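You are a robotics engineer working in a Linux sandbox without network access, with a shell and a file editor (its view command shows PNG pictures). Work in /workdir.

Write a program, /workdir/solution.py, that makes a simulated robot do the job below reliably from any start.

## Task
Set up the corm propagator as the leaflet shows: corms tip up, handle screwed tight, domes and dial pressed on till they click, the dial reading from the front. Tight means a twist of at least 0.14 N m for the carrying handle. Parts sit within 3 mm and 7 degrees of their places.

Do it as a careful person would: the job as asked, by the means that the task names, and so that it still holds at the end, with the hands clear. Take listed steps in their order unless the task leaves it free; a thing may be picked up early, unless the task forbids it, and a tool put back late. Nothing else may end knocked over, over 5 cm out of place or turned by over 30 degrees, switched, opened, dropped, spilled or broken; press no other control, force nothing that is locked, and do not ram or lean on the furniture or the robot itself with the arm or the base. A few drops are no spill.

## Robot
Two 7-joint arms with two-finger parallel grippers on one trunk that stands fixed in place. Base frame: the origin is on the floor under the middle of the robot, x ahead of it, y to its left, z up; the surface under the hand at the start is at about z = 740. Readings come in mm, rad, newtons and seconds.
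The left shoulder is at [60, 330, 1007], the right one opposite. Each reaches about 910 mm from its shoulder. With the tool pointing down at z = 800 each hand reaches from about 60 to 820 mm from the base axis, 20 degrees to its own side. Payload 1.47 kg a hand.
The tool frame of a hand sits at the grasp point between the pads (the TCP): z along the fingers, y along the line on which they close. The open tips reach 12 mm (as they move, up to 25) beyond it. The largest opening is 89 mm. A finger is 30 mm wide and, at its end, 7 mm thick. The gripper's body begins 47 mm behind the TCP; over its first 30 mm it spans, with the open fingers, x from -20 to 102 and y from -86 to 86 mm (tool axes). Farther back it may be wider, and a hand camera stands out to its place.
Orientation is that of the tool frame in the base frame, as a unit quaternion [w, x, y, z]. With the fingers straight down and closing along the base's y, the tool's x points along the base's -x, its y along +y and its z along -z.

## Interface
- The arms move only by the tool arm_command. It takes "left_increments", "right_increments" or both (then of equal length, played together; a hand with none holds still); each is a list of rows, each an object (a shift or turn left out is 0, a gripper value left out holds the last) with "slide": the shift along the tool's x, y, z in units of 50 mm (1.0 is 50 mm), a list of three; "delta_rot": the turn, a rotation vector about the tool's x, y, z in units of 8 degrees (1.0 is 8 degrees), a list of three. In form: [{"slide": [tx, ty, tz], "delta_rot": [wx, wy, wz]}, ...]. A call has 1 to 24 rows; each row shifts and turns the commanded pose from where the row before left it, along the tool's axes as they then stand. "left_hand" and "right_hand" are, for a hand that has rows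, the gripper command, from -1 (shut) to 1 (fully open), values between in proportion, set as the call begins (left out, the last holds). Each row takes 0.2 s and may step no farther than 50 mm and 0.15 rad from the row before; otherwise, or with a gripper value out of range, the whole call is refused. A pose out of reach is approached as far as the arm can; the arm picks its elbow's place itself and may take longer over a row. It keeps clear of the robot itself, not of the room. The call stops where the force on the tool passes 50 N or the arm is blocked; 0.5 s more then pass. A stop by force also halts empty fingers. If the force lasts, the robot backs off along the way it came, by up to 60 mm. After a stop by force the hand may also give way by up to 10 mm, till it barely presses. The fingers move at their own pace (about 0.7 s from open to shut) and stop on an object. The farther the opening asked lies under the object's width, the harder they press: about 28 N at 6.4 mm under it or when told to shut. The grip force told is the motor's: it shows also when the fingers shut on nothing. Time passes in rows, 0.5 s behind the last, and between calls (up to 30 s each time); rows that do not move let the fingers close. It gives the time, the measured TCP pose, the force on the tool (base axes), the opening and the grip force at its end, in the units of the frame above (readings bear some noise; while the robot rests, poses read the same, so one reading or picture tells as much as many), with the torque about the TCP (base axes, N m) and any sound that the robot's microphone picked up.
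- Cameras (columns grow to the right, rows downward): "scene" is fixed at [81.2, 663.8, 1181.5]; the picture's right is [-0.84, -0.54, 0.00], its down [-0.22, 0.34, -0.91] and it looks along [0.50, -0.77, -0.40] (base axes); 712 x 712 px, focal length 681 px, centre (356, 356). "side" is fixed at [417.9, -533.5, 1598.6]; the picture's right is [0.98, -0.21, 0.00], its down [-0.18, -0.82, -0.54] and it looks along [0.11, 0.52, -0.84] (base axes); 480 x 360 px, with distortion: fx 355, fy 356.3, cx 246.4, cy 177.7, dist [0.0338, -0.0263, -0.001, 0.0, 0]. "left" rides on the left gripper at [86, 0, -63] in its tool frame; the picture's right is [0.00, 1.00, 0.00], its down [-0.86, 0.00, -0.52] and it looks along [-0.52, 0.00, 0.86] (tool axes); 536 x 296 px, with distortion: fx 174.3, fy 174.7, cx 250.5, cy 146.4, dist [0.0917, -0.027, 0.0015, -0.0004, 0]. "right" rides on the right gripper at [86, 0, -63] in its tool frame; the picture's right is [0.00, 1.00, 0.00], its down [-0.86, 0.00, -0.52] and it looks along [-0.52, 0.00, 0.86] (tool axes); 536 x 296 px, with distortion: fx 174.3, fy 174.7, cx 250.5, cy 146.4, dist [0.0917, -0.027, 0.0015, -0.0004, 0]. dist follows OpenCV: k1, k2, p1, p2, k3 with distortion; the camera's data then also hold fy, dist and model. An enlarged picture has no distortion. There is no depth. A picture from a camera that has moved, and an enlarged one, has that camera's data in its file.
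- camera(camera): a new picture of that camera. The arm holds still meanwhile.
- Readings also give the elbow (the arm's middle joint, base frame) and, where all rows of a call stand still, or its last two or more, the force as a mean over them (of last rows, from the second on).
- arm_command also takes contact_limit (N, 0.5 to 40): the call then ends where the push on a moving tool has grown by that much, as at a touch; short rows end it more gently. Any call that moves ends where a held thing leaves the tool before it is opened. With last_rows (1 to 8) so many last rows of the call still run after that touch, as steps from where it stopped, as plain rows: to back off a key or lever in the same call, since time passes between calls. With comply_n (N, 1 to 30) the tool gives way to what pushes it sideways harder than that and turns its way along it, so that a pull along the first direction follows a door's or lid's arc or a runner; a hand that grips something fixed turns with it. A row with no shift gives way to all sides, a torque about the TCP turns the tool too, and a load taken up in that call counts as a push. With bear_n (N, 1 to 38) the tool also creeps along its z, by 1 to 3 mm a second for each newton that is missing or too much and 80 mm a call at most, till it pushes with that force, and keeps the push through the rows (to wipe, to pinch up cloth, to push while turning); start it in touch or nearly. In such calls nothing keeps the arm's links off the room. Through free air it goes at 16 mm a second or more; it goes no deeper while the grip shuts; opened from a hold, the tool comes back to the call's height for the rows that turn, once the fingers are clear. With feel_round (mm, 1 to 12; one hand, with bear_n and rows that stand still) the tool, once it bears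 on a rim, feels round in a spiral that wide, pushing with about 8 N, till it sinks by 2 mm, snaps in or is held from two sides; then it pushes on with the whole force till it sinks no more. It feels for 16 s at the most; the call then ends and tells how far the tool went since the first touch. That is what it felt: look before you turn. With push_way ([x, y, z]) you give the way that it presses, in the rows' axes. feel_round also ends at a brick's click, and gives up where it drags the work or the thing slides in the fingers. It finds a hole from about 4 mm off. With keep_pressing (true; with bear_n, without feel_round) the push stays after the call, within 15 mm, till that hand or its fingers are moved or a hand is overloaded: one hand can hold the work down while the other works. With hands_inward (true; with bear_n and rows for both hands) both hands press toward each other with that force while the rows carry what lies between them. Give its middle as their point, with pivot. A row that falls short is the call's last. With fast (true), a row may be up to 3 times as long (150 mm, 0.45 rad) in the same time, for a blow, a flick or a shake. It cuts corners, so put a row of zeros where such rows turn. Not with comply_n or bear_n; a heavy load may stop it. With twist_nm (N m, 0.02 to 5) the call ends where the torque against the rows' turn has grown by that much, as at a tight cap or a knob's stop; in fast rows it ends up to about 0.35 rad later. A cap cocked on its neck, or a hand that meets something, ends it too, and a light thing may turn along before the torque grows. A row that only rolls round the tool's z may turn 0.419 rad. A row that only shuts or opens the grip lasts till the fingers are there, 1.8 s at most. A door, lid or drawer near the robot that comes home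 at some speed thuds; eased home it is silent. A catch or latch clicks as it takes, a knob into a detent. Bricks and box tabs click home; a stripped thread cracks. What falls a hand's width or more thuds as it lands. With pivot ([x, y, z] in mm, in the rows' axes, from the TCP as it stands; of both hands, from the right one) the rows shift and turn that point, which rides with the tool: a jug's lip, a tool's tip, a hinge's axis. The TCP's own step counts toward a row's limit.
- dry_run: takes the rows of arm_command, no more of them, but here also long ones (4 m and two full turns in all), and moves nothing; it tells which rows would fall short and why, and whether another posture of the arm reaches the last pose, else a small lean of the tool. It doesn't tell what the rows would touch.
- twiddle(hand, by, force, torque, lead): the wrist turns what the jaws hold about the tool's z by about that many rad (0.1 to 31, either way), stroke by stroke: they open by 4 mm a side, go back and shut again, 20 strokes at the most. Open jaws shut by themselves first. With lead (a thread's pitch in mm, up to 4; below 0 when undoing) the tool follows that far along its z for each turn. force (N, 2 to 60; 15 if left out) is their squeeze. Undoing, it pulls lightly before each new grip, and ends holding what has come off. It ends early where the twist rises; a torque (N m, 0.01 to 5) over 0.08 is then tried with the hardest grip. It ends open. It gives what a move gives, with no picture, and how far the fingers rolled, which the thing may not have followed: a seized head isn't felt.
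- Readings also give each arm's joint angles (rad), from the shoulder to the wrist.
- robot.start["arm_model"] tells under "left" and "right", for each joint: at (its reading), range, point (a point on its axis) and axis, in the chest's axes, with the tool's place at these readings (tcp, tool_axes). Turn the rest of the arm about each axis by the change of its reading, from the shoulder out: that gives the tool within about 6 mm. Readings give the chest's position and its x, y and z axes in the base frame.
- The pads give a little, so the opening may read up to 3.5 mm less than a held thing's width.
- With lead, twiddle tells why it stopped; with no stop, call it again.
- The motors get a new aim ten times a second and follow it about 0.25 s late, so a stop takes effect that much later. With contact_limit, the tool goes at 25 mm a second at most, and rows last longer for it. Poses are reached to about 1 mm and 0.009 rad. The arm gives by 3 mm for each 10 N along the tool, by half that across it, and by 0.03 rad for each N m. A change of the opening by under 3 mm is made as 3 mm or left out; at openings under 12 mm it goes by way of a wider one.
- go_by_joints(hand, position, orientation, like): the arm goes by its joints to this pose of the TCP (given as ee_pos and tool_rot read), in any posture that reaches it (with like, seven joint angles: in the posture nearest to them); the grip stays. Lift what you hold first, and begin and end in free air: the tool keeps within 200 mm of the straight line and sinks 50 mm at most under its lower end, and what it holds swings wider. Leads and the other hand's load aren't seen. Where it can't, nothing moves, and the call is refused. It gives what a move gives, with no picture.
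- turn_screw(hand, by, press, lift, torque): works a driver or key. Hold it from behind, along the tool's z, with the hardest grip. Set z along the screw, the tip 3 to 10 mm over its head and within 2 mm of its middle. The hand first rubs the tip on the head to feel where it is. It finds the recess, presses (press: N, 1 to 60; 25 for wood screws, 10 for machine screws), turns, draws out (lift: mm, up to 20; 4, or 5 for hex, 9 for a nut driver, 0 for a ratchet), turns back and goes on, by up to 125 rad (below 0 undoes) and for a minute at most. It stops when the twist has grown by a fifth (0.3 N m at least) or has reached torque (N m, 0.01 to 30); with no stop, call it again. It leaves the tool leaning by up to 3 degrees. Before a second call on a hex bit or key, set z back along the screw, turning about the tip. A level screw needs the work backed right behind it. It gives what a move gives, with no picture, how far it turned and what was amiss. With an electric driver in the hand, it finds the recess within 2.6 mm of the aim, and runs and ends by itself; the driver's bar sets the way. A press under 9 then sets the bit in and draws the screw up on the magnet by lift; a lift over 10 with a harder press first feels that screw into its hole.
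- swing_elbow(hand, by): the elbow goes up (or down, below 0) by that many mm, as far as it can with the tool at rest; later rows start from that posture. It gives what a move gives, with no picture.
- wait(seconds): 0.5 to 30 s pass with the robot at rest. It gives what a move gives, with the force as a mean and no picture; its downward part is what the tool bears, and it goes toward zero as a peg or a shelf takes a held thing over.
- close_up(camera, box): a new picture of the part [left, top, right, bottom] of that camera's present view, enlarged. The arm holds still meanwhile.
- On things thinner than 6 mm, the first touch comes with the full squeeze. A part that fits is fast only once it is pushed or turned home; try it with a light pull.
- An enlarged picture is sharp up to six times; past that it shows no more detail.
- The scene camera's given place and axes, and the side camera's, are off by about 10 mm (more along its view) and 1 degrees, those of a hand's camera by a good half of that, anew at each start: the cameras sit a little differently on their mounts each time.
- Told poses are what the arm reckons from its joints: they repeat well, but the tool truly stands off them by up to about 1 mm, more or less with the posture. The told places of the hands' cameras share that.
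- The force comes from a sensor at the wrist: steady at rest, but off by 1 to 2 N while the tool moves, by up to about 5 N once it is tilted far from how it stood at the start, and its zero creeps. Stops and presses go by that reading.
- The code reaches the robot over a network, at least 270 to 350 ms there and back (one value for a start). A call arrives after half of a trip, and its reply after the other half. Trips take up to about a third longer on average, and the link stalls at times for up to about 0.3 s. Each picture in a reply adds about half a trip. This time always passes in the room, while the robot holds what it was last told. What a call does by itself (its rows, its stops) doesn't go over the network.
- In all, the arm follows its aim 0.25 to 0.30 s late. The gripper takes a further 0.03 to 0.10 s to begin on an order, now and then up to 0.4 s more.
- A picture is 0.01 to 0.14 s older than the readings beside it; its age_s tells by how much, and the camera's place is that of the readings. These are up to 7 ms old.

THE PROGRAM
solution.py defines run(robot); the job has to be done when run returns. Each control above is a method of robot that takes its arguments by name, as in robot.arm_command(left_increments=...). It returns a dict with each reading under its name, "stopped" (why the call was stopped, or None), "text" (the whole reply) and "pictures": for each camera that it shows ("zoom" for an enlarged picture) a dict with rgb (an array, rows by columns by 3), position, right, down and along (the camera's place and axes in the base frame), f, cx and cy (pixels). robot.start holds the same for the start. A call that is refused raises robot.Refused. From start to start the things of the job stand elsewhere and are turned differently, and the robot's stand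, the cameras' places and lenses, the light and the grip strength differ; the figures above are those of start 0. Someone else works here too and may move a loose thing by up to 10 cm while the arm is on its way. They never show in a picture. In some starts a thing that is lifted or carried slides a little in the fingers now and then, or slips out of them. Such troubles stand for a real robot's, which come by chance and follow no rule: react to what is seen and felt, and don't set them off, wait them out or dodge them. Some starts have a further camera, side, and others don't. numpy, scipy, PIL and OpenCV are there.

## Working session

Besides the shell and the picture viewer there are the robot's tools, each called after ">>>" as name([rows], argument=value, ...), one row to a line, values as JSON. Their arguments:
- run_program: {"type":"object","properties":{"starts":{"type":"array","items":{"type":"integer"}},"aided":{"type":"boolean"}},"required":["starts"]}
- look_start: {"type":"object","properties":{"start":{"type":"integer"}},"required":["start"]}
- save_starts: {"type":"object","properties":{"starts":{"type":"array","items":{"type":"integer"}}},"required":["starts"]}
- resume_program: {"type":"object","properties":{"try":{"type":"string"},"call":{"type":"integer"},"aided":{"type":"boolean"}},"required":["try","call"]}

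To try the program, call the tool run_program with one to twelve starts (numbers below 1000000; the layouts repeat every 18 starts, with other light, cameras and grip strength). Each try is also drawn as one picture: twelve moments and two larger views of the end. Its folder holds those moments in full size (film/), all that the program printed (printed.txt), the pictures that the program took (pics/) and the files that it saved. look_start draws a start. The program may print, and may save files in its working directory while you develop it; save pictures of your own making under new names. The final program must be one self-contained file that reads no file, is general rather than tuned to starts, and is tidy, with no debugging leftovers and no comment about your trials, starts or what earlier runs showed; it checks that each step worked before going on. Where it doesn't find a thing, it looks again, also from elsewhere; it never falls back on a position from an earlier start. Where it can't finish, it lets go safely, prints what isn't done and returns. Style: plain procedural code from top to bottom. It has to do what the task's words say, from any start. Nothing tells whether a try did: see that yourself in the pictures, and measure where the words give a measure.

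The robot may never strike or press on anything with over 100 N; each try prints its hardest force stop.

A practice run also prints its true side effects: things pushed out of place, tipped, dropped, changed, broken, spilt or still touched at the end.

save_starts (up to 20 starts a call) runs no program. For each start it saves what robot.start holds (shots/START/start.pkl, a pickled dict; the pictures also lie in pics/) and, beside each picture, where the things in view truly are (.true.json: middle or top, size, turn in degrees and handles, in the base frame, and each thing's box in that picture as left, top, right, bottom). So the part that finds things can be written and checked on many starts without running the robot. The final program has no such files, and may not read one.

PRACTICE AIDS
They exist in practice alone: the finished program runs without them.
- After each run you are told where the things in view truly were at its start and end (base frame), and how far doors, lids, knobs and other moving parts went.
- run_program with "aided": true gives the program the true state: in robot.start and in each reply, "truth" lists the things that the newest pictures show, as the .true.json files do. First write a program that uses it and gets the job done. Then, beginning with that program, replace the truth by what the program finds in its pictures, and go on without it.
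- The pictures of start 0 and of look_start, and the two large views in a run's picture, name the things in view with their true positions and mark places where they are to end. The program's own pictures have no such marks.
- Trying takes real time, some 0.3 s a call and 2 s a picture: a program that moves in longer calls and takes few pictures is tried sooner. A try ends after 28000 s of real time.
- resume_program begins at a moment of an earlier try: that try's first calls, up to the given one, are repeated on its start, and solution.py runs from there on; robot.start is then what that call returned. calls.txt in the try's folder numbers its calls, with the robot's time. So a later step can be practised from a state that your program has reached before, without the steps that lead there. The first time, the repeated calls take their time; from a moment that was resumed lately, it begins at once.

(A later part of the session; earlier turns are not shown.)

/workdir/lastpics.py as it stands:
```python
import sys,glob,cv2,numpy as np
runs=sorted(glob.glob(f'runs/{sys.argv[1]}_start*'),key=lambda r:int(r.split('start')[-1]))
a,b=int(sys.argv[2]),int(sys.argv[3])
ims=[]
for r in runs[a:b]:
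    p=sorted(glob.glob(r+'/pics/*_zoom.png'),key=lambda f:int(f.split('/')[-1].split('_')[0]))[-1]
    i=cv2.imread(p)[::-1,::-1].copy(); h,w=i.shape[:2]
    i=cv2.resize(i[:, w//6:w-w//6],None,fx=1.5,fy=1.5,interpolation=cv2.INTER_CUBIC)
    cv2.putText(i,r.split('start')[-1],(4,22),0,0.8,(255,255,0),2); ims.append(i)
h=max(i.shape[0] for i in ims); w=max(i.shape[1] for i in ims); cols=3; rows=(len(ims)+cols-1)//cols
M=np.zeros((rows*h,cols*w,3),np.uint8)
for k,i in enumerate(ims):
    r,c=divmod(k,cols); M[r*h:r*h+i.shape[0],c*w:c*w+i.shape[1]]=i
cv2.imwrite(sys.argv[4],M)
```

>>> run_program(starts=[122,123,124,125,126,127,128,129,131,137,138,139])

```text
start 122: the program ran to its end; ended at 1283 s after 588 calls; force stops 0; side effects: none; picture: runs/077_start122/film.png
truly, at the start (base frame, mm): propagator base middle [619.0, -29.0, 756.0], turned 79.0 degrees; green cup middle [567.0, 319.0, 762.0], turned -86.0 degrees; dark corm middle [473.0, 345.0, 761.0], turned -86.0 degrees; black corm label middle [460.0, -235.0, 769.0], turned -90.0 degrees; green cup middle [565.0, 252.0, 762.0], turned 89.0 degrees; pale corm middle [477.0, 293.0, 761.0], turned -86.0 degrees; white corm label middle [503.0, -235.0, 769.0], turned -90.0 degrees; green cup middle [650.0, 325.0, 762.0], turned -86.0 degrees; dark corm middle [485.0, 189.0, 761.0], turned -86.0 degrees; black corm label middle [460.0, -300.0, 769.0], turned -90.0 degrees; green cup middle [680.0, 187.0, 762.0], turned 28.0 degrees; pale corm middle [481.0, 241.0, 761.0], turned -86.0 degrees; white corm label middle [503.0, -300.0, 769.0], turned -90.0 degrees; clear dome middle [564.0, -275.0, 770.0], turned -123.0 degrees; clear dome middle [577.0, -355.0, 770.0], turned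 -90.0 degrees; clear dome middle [660.0, -265.0, 770.0], turned -90.0 degrees
truly, at the end (base frame, mm): propagator base middle [538.0, -1.0, 756.0], turned -91.0 degrees; green cup middle [596.0, 44.0, 774.0], turned 84.0 degrees; dark corm middle [512.0, 44.0, 798.0], turned -55.0 degrees; black corm label middle [513.0, 99.0, 781.0], turned -91.0 degrees; green cup middle [512.0, -45.0, 774.0], turned 119.0 degrees; pale corm middle [596.0, -47.0, 798.0], turned 5.0 degrees; white corm label middle [509.0, -100.0, 781.0], turned -91.0 degrees; green cup middle [596.0, -46.0, 774.0], turned 4.0 degrees; dark corm middle [597.0, 43.0, 798.0], turned -149.0 degrees; black corm label middle [595.0, 99.0, 781.0], turned -91.0 degrees; green cup middle [512.0, 45.0, 774.0], turned -71.0 degrees; pale corm middle [511.0, -45.0, 798.0], turned -137.0 degrees; white corm label middle [595.0, -102.0, 781.0], turned -91.0 degrees; clear dome middle [596.0, -46.0, 812.0], turned -114.0 degrees; clear dome middle [512.0, 45.0, 812.0], turned -70.0 degrees; clear dome middle [596.0, 44.0, 812.0], turned -61.0 degrees
All parts are fitted.

start 123: the program ran to its end; ended at 1293 s after 610 calls; force stops 0; side effects: none; picture: runs/077_start123/film.png
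truly, at the start (base frame, mm): propagator base middle [646.0, -34.0, 756.0], turned -93.0 degrees; green cup middle [625.0, 310.0, 762.0], turned -85.0 degrees; dark corm middle [531.0, 335.0, 761.0], turned -85.0 degrees; black corm label middle [510.0, -235.0, 769.0], turned -90.0 degrees; green cup middle [633.0, 220.0, 762.0], turned -85.0 degrees; pale corm middle [536.0, 283.0, 761.0], turned -85.0 degrees; white corm label middle [553.0, -235.0, 769.0], turned -90.0 degrees; green cup middle [708.0, 317.0, 762.0], turned -85.0 degrees; dark corm middle [545.0, 179.0, 761.0], turned -85.0 degrees; black corm label middle [510.0, -300.0, 769.0], turned -90.0 degrees; green cup middle [720.0, 186.0, 762.0], turned 118.0 degrees; pale corm middle [540.0, 231.0, 761.0], turned -85.0 degrees; white corm label middle [553.0, -300.0, 769.0], turned -90.0 degrees; clear dome middle [627.0, -265.0, 770.0], turned -90.0 degrees; clear dome middle [627.0, -355.0, 770.0], turned -90.0 degrees; clear dome middle [710.0, -265.0, 770.0], turned -90.0 degrees
truly, at the end (base frame, mm): propagator base middle [564.0, -9.0, 756.0], turned -91.0 degrees; green cup middle [535.0, -53.0, 774.0], turned -67.0 degrees; dark corm middle [538.0, 37.0, 798.0], turned -56.0 degrees; black corm label middle [540.0, 91.0, 781.0], turned -91.0 degrees; green cup middle [620.0, -55.0, 774.0], turned 23.0 degrees; pale corm middle [620.0, -55.0, 798.0], turned 13.0 degrees; white corm label middle [534.0, -108.0, 781.0], turned -92.0 degrees; green cup middle [622.0, 35.0, 774.0], turned 114.0 degrees; dark corm middle [621.0, 35.0, 798.0], turned 63.0 degrees; black corm label middle [622.0, 90.0, 781.0], turned -91.0 degrees; green cup middle [538.0, 37.0, 774.0], turned 97.0 degrees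; pale corm middle [536.0, -53.0, 798.0], turned -87.0 degrees; white corm label middle [617.0, -110.0, 781.0], turned -91.0 degrees; clear dome middle [620.0, -55.0, 812.0], turned -81.0 degrees; clear dome middle [538.0, 37.0, 812.0], turned -71.0 degrees; clear dome middle [622.0, 35.0, 812.0], turned -62.0 degrees
All parts are fitted.

start 124: the program ran to its end; ended at 1273 s after 600 calls; force stops 0; side effects: none; picture: runs/077_start124/film.png
truly, at the start (base frame, mm): propagator base middle [612.0, -25.0, 756.0], turned -88.0 degrees; green cup middle [576.0, 303.0, 762.0], turned -90.0 degrees; dark corm middle [484.0, 335.0, 761.0], turned -90.0 degrees; black corm label middle [460.0, -235.0, 769.0], turned -90.0 degrees; green cup middle [577.0, 213.0, 762.0], turned -90.0 degrees; pale corm middle [484.0, 283.0, 761.0], turned -90.0 degrees; white corm label middle [503.0, -235.0, 769.0], turned -90.0 degrees; green cup middle [659.0, 303.0, 762.0], turned -90.0 degrees; dark corm middle [485.0, 179.0, 761.0], turned -90.0 degrees; black corm label middle [460.0, -300.0, 769.0], turned -90.0 degrees; green cup middle [646.0, 193.0, 762.0], turned 27.0 degrees; pale corm middle [485.0, 231.0, 761.0], turned -90.0 degrees; white corm label middle [503.0, -300.0, 769.0], turned -90.0 degrees; clear dome middle [579.0, -254.0, 770.0], turned 77.0 degrees; clear dome middle [595.0, -344.0, 770.0], turned 97.0 degrees; clear dome middle [660.0, -265.0, 770.0], turned -90.0 degrees
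truly, at the end (base frame, mm): propagator base middle [542.0, -3.0, 756.0], turned -92.0 degrees; green cup middle [514.0, -46.0, 774.0], turned -71.0 degrees; dark corm middle [517.0, 43.0, 798.0], turned -62.0 degrees; black corm label middle [519.0, 98.0, 781.0], turned -92.0 degrees; green cup middle [598.0, -49.0, 774.0], turned 19.0 degrees; pale corm middle [599.0, -49.0, 798.0], turned 0.0 degrees; white corm label middle [512.0, -101.0, 781.0], turned -92.0 degrees; green cup middle [601.0, 41.0, 774.0], turned 108.0 degrees; dark corm middle [602.0, 41.0, 798.0], turned 159.0 degrees; black corm label middle [602.0, 95.0, 781.0], turned -92.0 degrees; green cup middle [517.0, 44.0, 774.0], turned 94.0 degrees; pale corm middle [516.0, -46.0, 798.0], turned -83.0 degrees; white corm label middle [596.0, -104.0, 781.0], turned -92.0 degrees; clear dome middle [598.0, -49.0, 812.0], turned 86.0 degrees; clear dome middle [517.0, 44.0, 812.0], turned 115.0 degrees; clear dome middle [601.0, 41.0, 812.0], turned -62.0 degrees
All parts are fitted.

start 125: the program ran to its end; ended at 1358 s after 636 calls; force stops 0; side effects: none; picture: runs/077_start125/film.png
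truly, at the start (base frame, mm): propagator base middle [578.0, 69.0, 756.0], turned -177.0 degrees; green cup middle [559.0, 408.0, 762.0], turned -85.0 degrees; dark corm middle [465.0, 433.0, 761.0], turned -85.0 degrees; black corm label middle [460.0, -135.0, 769.0], turned -90.0 degrees; green cup middle [567.0, 318.0, 762.0], turned -85.0 degrees; pale corm middle [469.0, 381.0, 761.0], turned -85.0 degrees; white corm label middle [503.0, -135.0, 769.0], turned -90.0 degrees; green cup middle [642.0, 415.0, 762.0], turned -85.0 degrees; dark corm middle [478.0, 278.0, 761.0], turned -85.0 degrees; black corm label middle [460.0, -200.0, 769.0], turned -90.0 degrees; green cup middle [658.0, 289.0, 762.0], turned -114.0 degrees; pale corm middle [474.0, 329.0, 761.0], turned -85.0 degrees; white corm label middle [503.0, -200.0, 769.0], turned -90.0 degrees; clear dome middle [577.0, -165.0, 770.0], turned -90.0 degrees; clear dome middle [577.0, -255.0, 770.0], turned -90.0 degrees; clear dome middle [660.0, -165.0, 770.0], turned -90.0 degrees
truly, at the end (base frame, mm): propagator base middle [537.0, 46.0, 756.0], turned -90.0 degrees; green cup middle [594.0, 1.0, 774.0], turned 5.0 degrees; dark corm middle [594.0, 91.0, 798.0], turned 53.0 degrees; black corm label middle [593.0, 145.0, 781.0], turned -90.0 degrees; green cup middle [595.0, 91.0, 774.0], turned 115.0 degrees; pale corm middle [511.0, 1.0, 798.0], turned -135.0 degrees; white corm label middle [594.0, -55.0, 781.0], turned -90.0 degrees; green cup middle [510.0, 1.0, 774.0], turned -77.0 degrees; dark corm middle [510.0, 91.0, 798.0], turned -54.0 degrees; black corm label middle [510.0, 146.0, 781.0], turned -90.0 degrees; green cup middle [511.0, 91.0, 774.0], turned -55.0 degrees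; pale corm middle [594.0, 2.0, 798.0], turned -5.0 degrees; white corm label middle [510.0, -54.0, 781.0], turned -90.0 degrees; clear dome middle [511.0, 91.0, 812.0], turned -90.0 degrees; clear dome middle [510.0, 1.0, 812.0], turned -62.0 degrees; clear dome middle [595.0, 91.0, 812.0], turned -70.0 degrees
All parts are fitted.

start 126: the program ran to its end; ended at 1404 s after 636 calls; force stops 0; side effects: none; picture: runs/077_start126/film.png
truly, at the start (base frame, mm): propagator base middle [578.0, -25.0, 756.0], turned 28.0 degrees; green cup middle [578.0, 317.0, 762.0], turned -90.0 degrees; dark corm middle [487.0, 350.0, 761.0], turned -90.0 degrees; black corm label middle [460.0, -235.0, 769.0], turned -90.0 degrees; green cup middle [578.0, 227.0, 762.0], turned -90.0 degrees; pale corm middle [486.0, 298.0, 761.0], turned -90.0 degrees; white corm label middle [503.0, -235.0, 769.0], turned -90.0 degrees; green cup middle [661.0, 316.0, 762.0], turned -90.0 degrees; dark corm middle [486.0, 194.0, 761.0], turned -90.0 degrees; black corm label middle [460.0, -300.0, 769.0], turned -90.0 degrees; green cup middle [684.0, 238.0, 762.0], turned -108.0 degrees; pale corm middle [486.0, 246.0, 761.0], turned -90.0 degrees; white corm label middle [503.0, -300.0, 769.0], turned -90.0 degrees; clear dome middle [577.0, -265.0, 770.0], turned -90.0 degrees; clear dome middle [577.0, -355.0, 770.0], turned -90.0 degrees; clear dome middle [675.0, -248.0, 770.0], turned -169.0 degrees
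truly, at the end (base frame, mm): propagator base middle [535.0, -2.0, 756.0], turned -91.0 degrees; green cup middle [593.0, 44.0, 774.0], turned 109.0 degrees; dark corm middle [509.0, 45.0, 798.0], turned -62.0 degrees; black corm label middle [510.0, 99.0, 781.0], turned -91.0 degrees; green cup middle [592.0, -47.0, 774.0], turned 10.0 degrees; pale corm middle [509.0, -46.0, 798.0], turned -141.0 degrees; white corm label middle [506.0, -101.0, 781.0], turned -91.0 degrees; green cup middle [508.0, -46.0, 774.0], turned -91.0 degrees; dark corm middle [592.0, 43.0, 798.0], turned 159.0 degrees; black corm label middle [594.0, 98.0, 781.0], turned -91.0 degrees; green cup middle [509.0, 44.0, 774.0], turned 151.0 degrees; pale corm middle [591.0, -46.0, 798.0], turned 0.0 degrees; white corm label middle [591.0, -102.0, 781.0], turned -91.0 degrees; clear dome middle [593.0, 44.0, 812.0], turned -61.0 degrees; clear dome middle [592.0, -47.0, 812.0], turned -70.0 degrees; clear dome middle [508.0, -46.0, 812.0], turned -149.0 degrees
All parts are fitted.

start 127: the program ran to its end; ended at 1358 s after 629 calls; force stops 0; side effects: none; picture: runs/077_start127/film.png
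truly, at the start (base frame, mm): propagator base middle [544.0, 86.0, 756.0], turned 82.0 degrees; green cup middle [527.0, 415.0, 762.0], turned -90.0 degrees; dark corm middle [435.0, 448.0, 761.0], turned -90.0 degrees; black corm label middle [410.0, -135.0, 769.0], turned -90.0 degrees; green cup middle [527.0, 325.0, 762.0], turned -90.0 degrees; pale corm middle [435.0, 396.0, 761.0], turned -90.0 degrees; white corm label middle [453.0, -135.0, 769.0], turned -90.0 degrees; green cup middle [610.0, 415.0, 762.0], turned -90.0 degrees; dark corm middle [435.0, 292.0, 761.0], turned -90.0 degrees; black corm label middle [410.0, -200.0, 769.0], turned -90.0 degrees; green cup middle [620.0, 346.0, 762.0], turned 5.0 degrees; pale corm middle [435.0, 344.0, 761.0], turned -90.0 degrees; white corm label middle [453.0, -200.0, 769.0], turned -90.0 degrees; clear dome middle [523.0, -181.0, 770.0], turned -69.0 degrees; clear dome middle [527.0, -255.0, 770.0], turned -90.0 degrees; clear dome middle [605.0, -156.0, 770.0], turned -15.0 degrees
truly, at the end (base frame, mm): propagator base middle [522.0, 48.0, 756.0], turned -92.0 degrees; green cup middle [579.0, 2.0, 774.0], turned -1.0 degrees; dark corm middle [581.0, 93.0, 798.0], turned -81.0 degrees; black corm label middle [582.0, 147.0, 781.0], turned -92.0 degrees; green cup middle [581.0, 92.0, 774.0], turned 108.0 degrees; pale corm middle [495.0, 5.0, 798.0], turned -141.0 degrees; white corm label middle [575.0, -53.0, 781.0], turned -92.0 degrees; green cup middle [494.0, 5.0, 774.0], turned -162.0 degrees; dark corm middle [499.0, 94.0, 798.0], turned -52.0 degrees; black corm label middle [497.0, 148.0, 781.0], turned -91.0 degrees; green cup middle [497.0, 95.0, 774.0], turned -27.0 degrees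; pale corm middle [579.0, 3.0, 798.0], turned -12.0 degrees; white corm label middle [491.0, -50.0, 781.0], turned -92.0 degrees; clear dome middle [581.0, 92.0, 812.0], turned -49.0 degrees; clear dome middle [494.0, 5.0, 812.0], turned -60.0 degrees; clear dome middle [497.0, 95.0, 812.0], turned -18.0 degrees
All parts are fitted.

start 128: the program ran to its end; ended at 1274 s after 605 calls; force stops 0; side effects: none; picture: runs/077_start128/film.png
truly, at the start (base frame, mm): propagator base middle [602.0, 18.0, 756.0], turned -92.0 degrees; green cup middle [561.0, 369.0, 762.0], turned -93.0 degrees; dark corm middle [471.0, 407.0, 761.0], turned -93.0 degrees; black corm label middle [460.0, -185.0, 769.0], turned -90.0 degrees; green cup middle [574.0, 245.0, 762.0], turned 79.0 degrees; pale corm middle [468.0, 355.0, 761.0], turned -93.0 degrees; white corm label middle [503.0, -185.0, 769.0], turned -90.0 degrees; green cup middle [644.0, 365.0, 762.0], turned -93.0 degrees; dark corm middle [463.0, 251.0, 761.0], turned -93.0 degrees; black corm label middle [460.0, -250.0, 769.0], turned -90.0 degrees; green cup middle [648.0, 224.0, 762.0], turned 101.0 degrees; pale corm middle [466.0, 303.0, 761.0], turned -93.0 degrees; white corm label middle [503.0, -250.0, 769.0], turned -90.0 degrees; clear dome middle [577.0, -215.0, 770.0], turned -90.0 degrees; clear dome middle [577.0, -305.0, 770.0], turned -90.0 degrees; clear dome middle [660.0, -215.0, 770.0], turned -90.0 degrees
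truly, at the end (base frame, mm): propagator base middle [544.0, 3.0, 756.0], turned -89.0 degrees; green cup middle [602.0, -40.0, 774.0], turned -2.0 degrees; dark corm middle [517.0, 49.0, 798.0], turned -62.0 degrees; black corm label middle [515.0, 103.0, 781.0], turned -89.0 degrees; green cup middle [517.0, -42.0, 774.0], turned 111.0 degrees; pale corm middle [602.0, -39.0, 798.0], turned -11.0 degrees; white corm label middle [602.0, -96.0, 781.0], turned -89.0 degrees; green cup middle [601.0, 49.0, 774.0], turned 107.0 degrees; dark corm middle [601.0, 49.0, 798.0], turned 88.0 degrees; black corm label middle [599.0, 104.0, 781.0], turned -89.0 degrees; green cup middle [517.0, 49.0, 774.0], turned 172.0 degrees; pale corm middle [519.0, -42.0, 798.0], turned -131.0 degrees; white corm label middle [517.0, -97.0, 781.0], turned -89.0 degrees; clear dome middle [517.0, 49.0, 812.0], turned -80.0 degrees; clear dome middle [517.0, -42.0, 812.0], turned -58.0 degrees; clear dome middle [601.0, 49.0, 812.0], turned -60.0 degrees
All parts are fitted.

start 129: the program ran to its end; ended at 1822 s after 813 calls; force stops 0; side effects: none; picture: runs/077_start129/film.png
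truly, at the start (base frame, mm): propagator base middle [627.0, -72.0, 756.0], turned 98.0 degrees; green cup middle [613.0, 276.0, 762.0], turned -82.0 degrees; dark corm middle [518.0, 295.0, 761.0], turned -82.0 degrees; black corm label middle [510.0, -285.0, 769.0], turned -90.0 degrees; green cup middle [643.0, 146.0, 762.0], turned -57.0 degrees; pale corm middle [525.0, 244.0, 761.0], turned -82.0 degrees; white corm label middle [553.0, -285.0, 769.0], turned -90.0 degrees; green cup middle [696.0, 288.0, 762.0], turned -82.0 degrees; dark corm middle [540.0, 141.0, 761.0], turned -82.0 degrees; black corm label middle [510.0, -350.0, 769.0], turned -90.0 degrees; green cup middle [709.0, 199.0, 762.0], turned -82.0 degrees; pale corm middle [533.0, 192.0, 761.0], turned -82.0 degrees; white corm label middle [553.0, -350.0, 769.0], turned -90.0 degrees; clear dome middle [632.0, -333.0, 770.0], turned 8.0 degrees; clear dome middle [627.0, -405.0, 770.0], turned -90.0 degrees; clear dome middle [710.0, -315.0, 770.0], turned -90.0 degrees
truly, at the end (base frame, mm): propagator base middle [558.0, -49.0, 756.0], turned -91.0 degrees; green cup middle [617.0, -5.0, 774.0], turned 126.0 degrees; dark corm middle [531.0, -4.0, 798.0], turned -65.0 degrees; black corm label middle [533.0, 52.0, 781.0], turned -92.0 degrees; green cup middle [614.0, -95.0, 774.0], turned -18.0 degrees; pale corm middle [529.0, -93.0, 798.0], turned -84.0 degrees; white corm label middle [529.0, -148.0, 781.0], turned -91.0 degrees; green cup middle [532.0, -4.0, 774.0], turned -14.0 degrees; dark corm middle [616.0, -5.0, 798.0], turned 156.0 degrees; black corm label middle [618.0, 50.0, 781.0], turned -91.0 degrees; green cup middle [530.0, -93.0, 774.0], turned -52.0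 degrees; pale corm middle [615.0, -95.0, 798.0], turned 47.0 degrees; white corm label middle [612.0, -150.0, 781.0], turned -91.0 degrees; clear dome middle [617.0, -5.0, 812.0], turned 36.0 degrees; clear dome middle [532.0, -4.0, 812.0], turned -67.0 degrees; clear dome middle [614.0, -95.0, 812.0], turned -70.0 degrees
All parts are fitted.

start 131: the program ran to its end; ended at 1397 s after 627 calls; force stops 0; side effects: none; picture: runs/077_start131/film.png
truly, at the start (base frame, mm): propagator base middle [676.0, 135.0, 756.0], turned -84.0 degrees; green cup middle [677.0, 465.0, 762.0], turned -90.0 degrees; dark corm middle [585.0, 498.0, 761.0], turned -90.0 degrees; black corm label middle [560.0, -85.0, 769.0], turned -90.0 degrees; green cup middle [677.0, 375.0, 762.0], turned -90.0 degrees; pale corm middle [585.0, 446.0, 761.0], turned -90.0 degrees; white corm label middle [603.0, -85.0, 769.0], turned -90.0 degrees; green cup middle [760.0, 465.0, 762.0], turned -90.0 degrees; dark corm middle [585.0, 342.0, 761.0], turned -90.0 degrees; black corm label middle [560.0, -150.0, 769.0], turned -90.0 degrees; green cup middle [781.0, 325.0, 762.0], turned -28.0 degrees; pale corm middle [585.0, 394.0, 761.0], turned -90.0 degrees; white corm label middle [603.0, -150.0, 769.0], turned -90.0 degrees; clear dome middle [685.0, -103.0, 770.0], turned -77.0 degrees; clear dome middle [677.0, -205.0, 770.0], turned -90.0 degrees; clear dome middle [760.0, -115.0, 770.0], turned -90.0 degrees
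truly, at the end (base frame, mm): propagator base middle [572.0, 103.0, 756.0], turned -90.0 degrees; green cup middle [629.0, 148.0, 774.0], turned 100.0 degrees; dark corm middle [545.0, 147.0, 798.0], turned -59.0 degrees; black corm label middle [628.0, 202.0, 781.0], turned -90.0 degrees; green cup middle [630.0, 58.0, 774.0], turned 7.0 degrees; pale corm middle [629.0, 57.0, 798.0], turned -20.0 degrees; white corm label middle [628.0, 3.0, 781.0], turned -90.0 degrees; green cup middle [546.0, 58.0, 774.0], turned -50.0 degrees; dark corm middle [630.0, 148.0, 798.0], turned 70.0 degrees; black corm label middle [545.0, 202.0, 781.0], turned -90.0 degrees; green cup middle [546.0, 149.0, 774.0], turned -160.0 degrees; pale corm middle [547.0, 57.0, 798.0], turned -140.0 degrees; white corm label middle [545.0, 3.0, 781.0], turned -90.0 degrees; clear dome middle [630.0, 58.0, 812.0], turned -78.0 degrees; clear dome middle [546.0, 149.0, 812.0], turned -75.0 degrees; clear dome middle [629.0, 148.0, 812.0], turned -69.0 degrees
All parts are fitted.

start 137: the program ran to its end; ended at 1364 s after 595 calls; force stops 0; side effects: none; picture: runs/077_start137/film.png
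truly, at the start (base frame, mm): propagator base middle [722.0, 34.0, 756.0], turned -83.0 degrees; green cup middle [677.0, 365.0, 762.0], turned -90.0 degrees; dark corm middle [585.0, 398.0, 761.0], turned -90.0 degrees; black corm label middle [560.0, -185.0, 769.0], turned -90.0 degrees; green cup middle [677.0, 275.0, 762.0], turned -90.0 degrees; pale corm middle [585.0, 346.0, 761.0], turned -90.0 degrees; white corm label middle [603.0, -185.0, 769.0], turned -90.0 degrees; green cup middle [760.0, 365.0, 762.0], turned -90.0 degrees; dark corm middle [585.0, 242.0, 761.0], turned -90.0 degrees; black corm label middle [560.0, -250.0, 769.0], turned -90.0 degrees; green cup middle [746.0, 227.0, 762.0], turned -91.0 degrees; pale corm middle [585.0, 294.0, 761.0], turned -90.0 degrees; white corm label middle [603.0, -250.0, 769.0], turned -90.0 degrees; clear dome middle [677.0, -215.0, 770.0], turned -90.0 degrees; clear dome middle [677.0, -305.0, 770.0], turned -90.0 degrees; clear dome middle [760.0, -215.0, 770.0], turned -90.0 degrees
truly, at the end (base frame, mm): propagator base middle [574.0, 3.0, 756.0], turned -90.0 degrees; green cup middle [631.0, 47.0, 774.0], turned 109.0 degrees; dark corm middle [547.0, 49.0, 798.0], turned -61.0 degrees; black corm label middle [548.0, 103.0, 781.0], turned -91.0 degrees; green cup middle [631.0, -42.0, 774.0], turned 19.0 degrees; pale corm middle [631.0, -43.0, 798.0], turned -1.0 degrees; white corm label middle [546.0, -97.0, 781.0], turned -90.0 degrees; green cup middle [548.0, 48.0, 774.0], turned 159.0 degrees; dark corm middle [631.0, 46.0, 798.0], turned 66.0 degrees; black corm label middle [632.0, 103.0, 781.0], turned -90.0 degrees; green cup middle [546.0, -42.0, 774.0], turned -61.0 degrees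; pale corm middle [546.0, -41.0, 798.0], turned -141.0 degrees; white corm label middle [630.0, -97.0, 781.0], turned -91.0 degrees; clear dome middle [631.0, -42.0, 812.0], turned -81.0 degrees; clear dome middle [631.0, 47.0, 812.0], turned -47.0 degrees; clear dome middle [548.0, 48.0, 812.0], turned -71.0 degrees
All parts are fitted.

start 138: the program ran to its end; ended at 1277 s after 603 calls; force stops 0; side effects: none; picture: runs/077_start138/film.png
truly, at the start (base frame, mm): propagator base middle [656.0, 66.0, 756.0], turned -93.0 degrees; green cup middle [619.0, 422.0, 762.0], turned -84.0 degrees; dark corm middle [524.0, 445.0, 761.0], turned -84.0 degrees; black corm label middle [510.0, -135.0, 769.0], turned -90.0 degrees; green cup middle [628.0, 332.0, 762.0], turned -84.0 degrees; pale corm middle [529.0, 394.0, 761.0], turned -84.0 degrees; white corm label middle [553.0, -135.0, 769.0], turned -90.0 degrees; green cup middle [701.0, 430.0, 762.0], turned -84.0 degrees; dark corm middle [539.0, 290.0, 761.0], turned -84.0 degrees; black corm label middle [510.0, -200.0, 769.0], turned -90.0 degrees; green cup middle [708.0, 317.0, 762.0], turned 99.0 degrees; pale corm middle [534.0, 342.0, 761.0], turned -84.0 degrees; white corm label middle [553.0, -200.0, 769.0], turned -90.0 degrees; clear dome middle [627.0, -165.0, 770.0], turned -90.0 degrees; clear dome middle [627.0, -255.0, 770.0], turned -90.0 degrees; clear dome middle [710.0, -165.0, 770.0], turned -90.0 degrees
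truly, at the end (base frame, mm): propagator base middle [563.0, 49.0, 756.0], turned -90.0 degrees; green cup middle [619.0, 95.0, 774.0], turned 107.0 degrees; dark corm middle [619.0, 95.0, 798.0], turned 46.0 degrees; black corm label middle [618.0, 150.0, 781.0], turned -90.0 degrees; green cup middle [620.0, 5.0, 774.0], turned 16.0 degrees; pale corm middle [537.0, 5.0, 798.0], turned -134.0 degrees; white corm label middle [619.0, -51.0, 781.0], turned -90.0 degrees; green cup middle [535.0, 95.0, 774.0], turned -35.0 degrees; dark corm middle [535.0, 95.0, 798.0], turned -54.0 degrees; black corm label middle [534.0, 150.0, 781.0], turned -90.0 degrees; green cup middle [536.0, 5.0, 774.0], turned 119.0 degrees; pale corm middle [619.0, 6.0, 798.0], turned -1.0 degrees; white corm label middle [536.0, -51.0, 781.0], turned -90.0 degrees; clear dome middle [619.0, 95.0, 812.0], turned -70.0 degrees; clear dome middle [535.0, 95.0, 812.0], turned 10.0 degrees; clear dome middle [620.0, 5.0, 812.0], turned -80.0 degrees
All parts are fitted.

start 139: the program ran to its end; ended at 1312 s after 605 calls; force stops 0; side effects: none; picture: runs/077_start139/film.png
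truly, at the start (base frame, mm): propagator base middle [640.0, 84.0, 756.0], turned -98.0 degrees; green cup middle [626.0, 409.0, 762.0], turned -88.0 degrees; dark corm middle [533.0, 440.0, 761.0], turned -88.0 degrees; black corm label middle [510.0, -135.0, 769.0], turned -90.0 degrees; green cup middle [625.0, 296.0, 762.0], turned 114.0 degrees; pale corm middle [535.0, 388.0, 761.0], turned -88.0 degrees; white corm label middle [553.0, -135.0, 769.0], turned -90.0 degrees; green cup middle [709.0, 412.0, 762.0], turned -88.0 degrees; dark corm middle [538.0, 284.0, 761.0], turned -88.0 degrees; black corm label middle [510.0, -200.0, 769.0], turned -90.0 degrees; green cup middle [733.0, 338.0, 762.0], turned -112.0 degrees; pale corm middle [536.0, 336.0, 761.0], turned -88.0 degrees; white corm label middle [553.0, -200.0, 769.0], turned -90.0 degrees; clear dome middle [627.0, -165.0, 770.0], turned -90.0 degrees; clear dome middle [627.0, -255.0, 770.0], turned -90.0 degrees; clear dome middle [710.0, -165.0, 770.0], turned -90.0 degrees
truly, at the end (base frame, mm): propagator base middle [564.0, 51.0, 756.0], turned -90.0 degrees; green cup middle [621.0, 7.0, 774.0], turned 2.0 degrees; dark corm middle [622.0, 97.0, 798.0], turned 42.0 degrees; black corm label middle [619.0, 152.0, 781.0], turned -89.0 degrees; green cup middle [538.0, 7.0, 774.0], turned 114.0 degrees; pale corm middle [539.0, 6.0, 798.0], turned -138.0 degrees; white corm label middle [622.0, -48.0, 781.0], turned -90.0 degrees; green cup middle [622.0, 97.0, 774.0], turned 92.0 degrees; dark corm middle [538.0, 97.0, 798.0], turned -50.0 degrees; black corm label middle [536.0, 150.0, 781.0], turned -89.0 degrees; green cup middle [538.0, 96.0, 774.0], turned 138.0 degrees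; pale corm middle [621.0, 7.0, 798.0], turned -8.0 degrees; white corm label middle [537.0, -49.0, 781.0], turned -90.0 degrees; clear dome middle [622.0, 97.0, 812.0], turned -69.0 degrees; clear dome middle [538.0, 96.0, 812.0], turned -81.0 degrees; clear dome middle [538.0, 7.0, 812.0], turned -60.0 degrees
All parts are fitted.
```

```bash
cd /workdir && cmp solution.py final_077.py && echo same && wc -l solution.py && python3 lastpics.py 077 0 6 v/l1.png; python3 lastpics.py 077 6 12 v/l2.png; ls runs/077_start129; ls runs/077_start129/pics | wc -l; cat runs/077_start129/printed.txt
```

```text
same
1893 solution.py
calls.txt
film
film.png
pics
printed.txt
solution.py
274
All parts are fitted.
```

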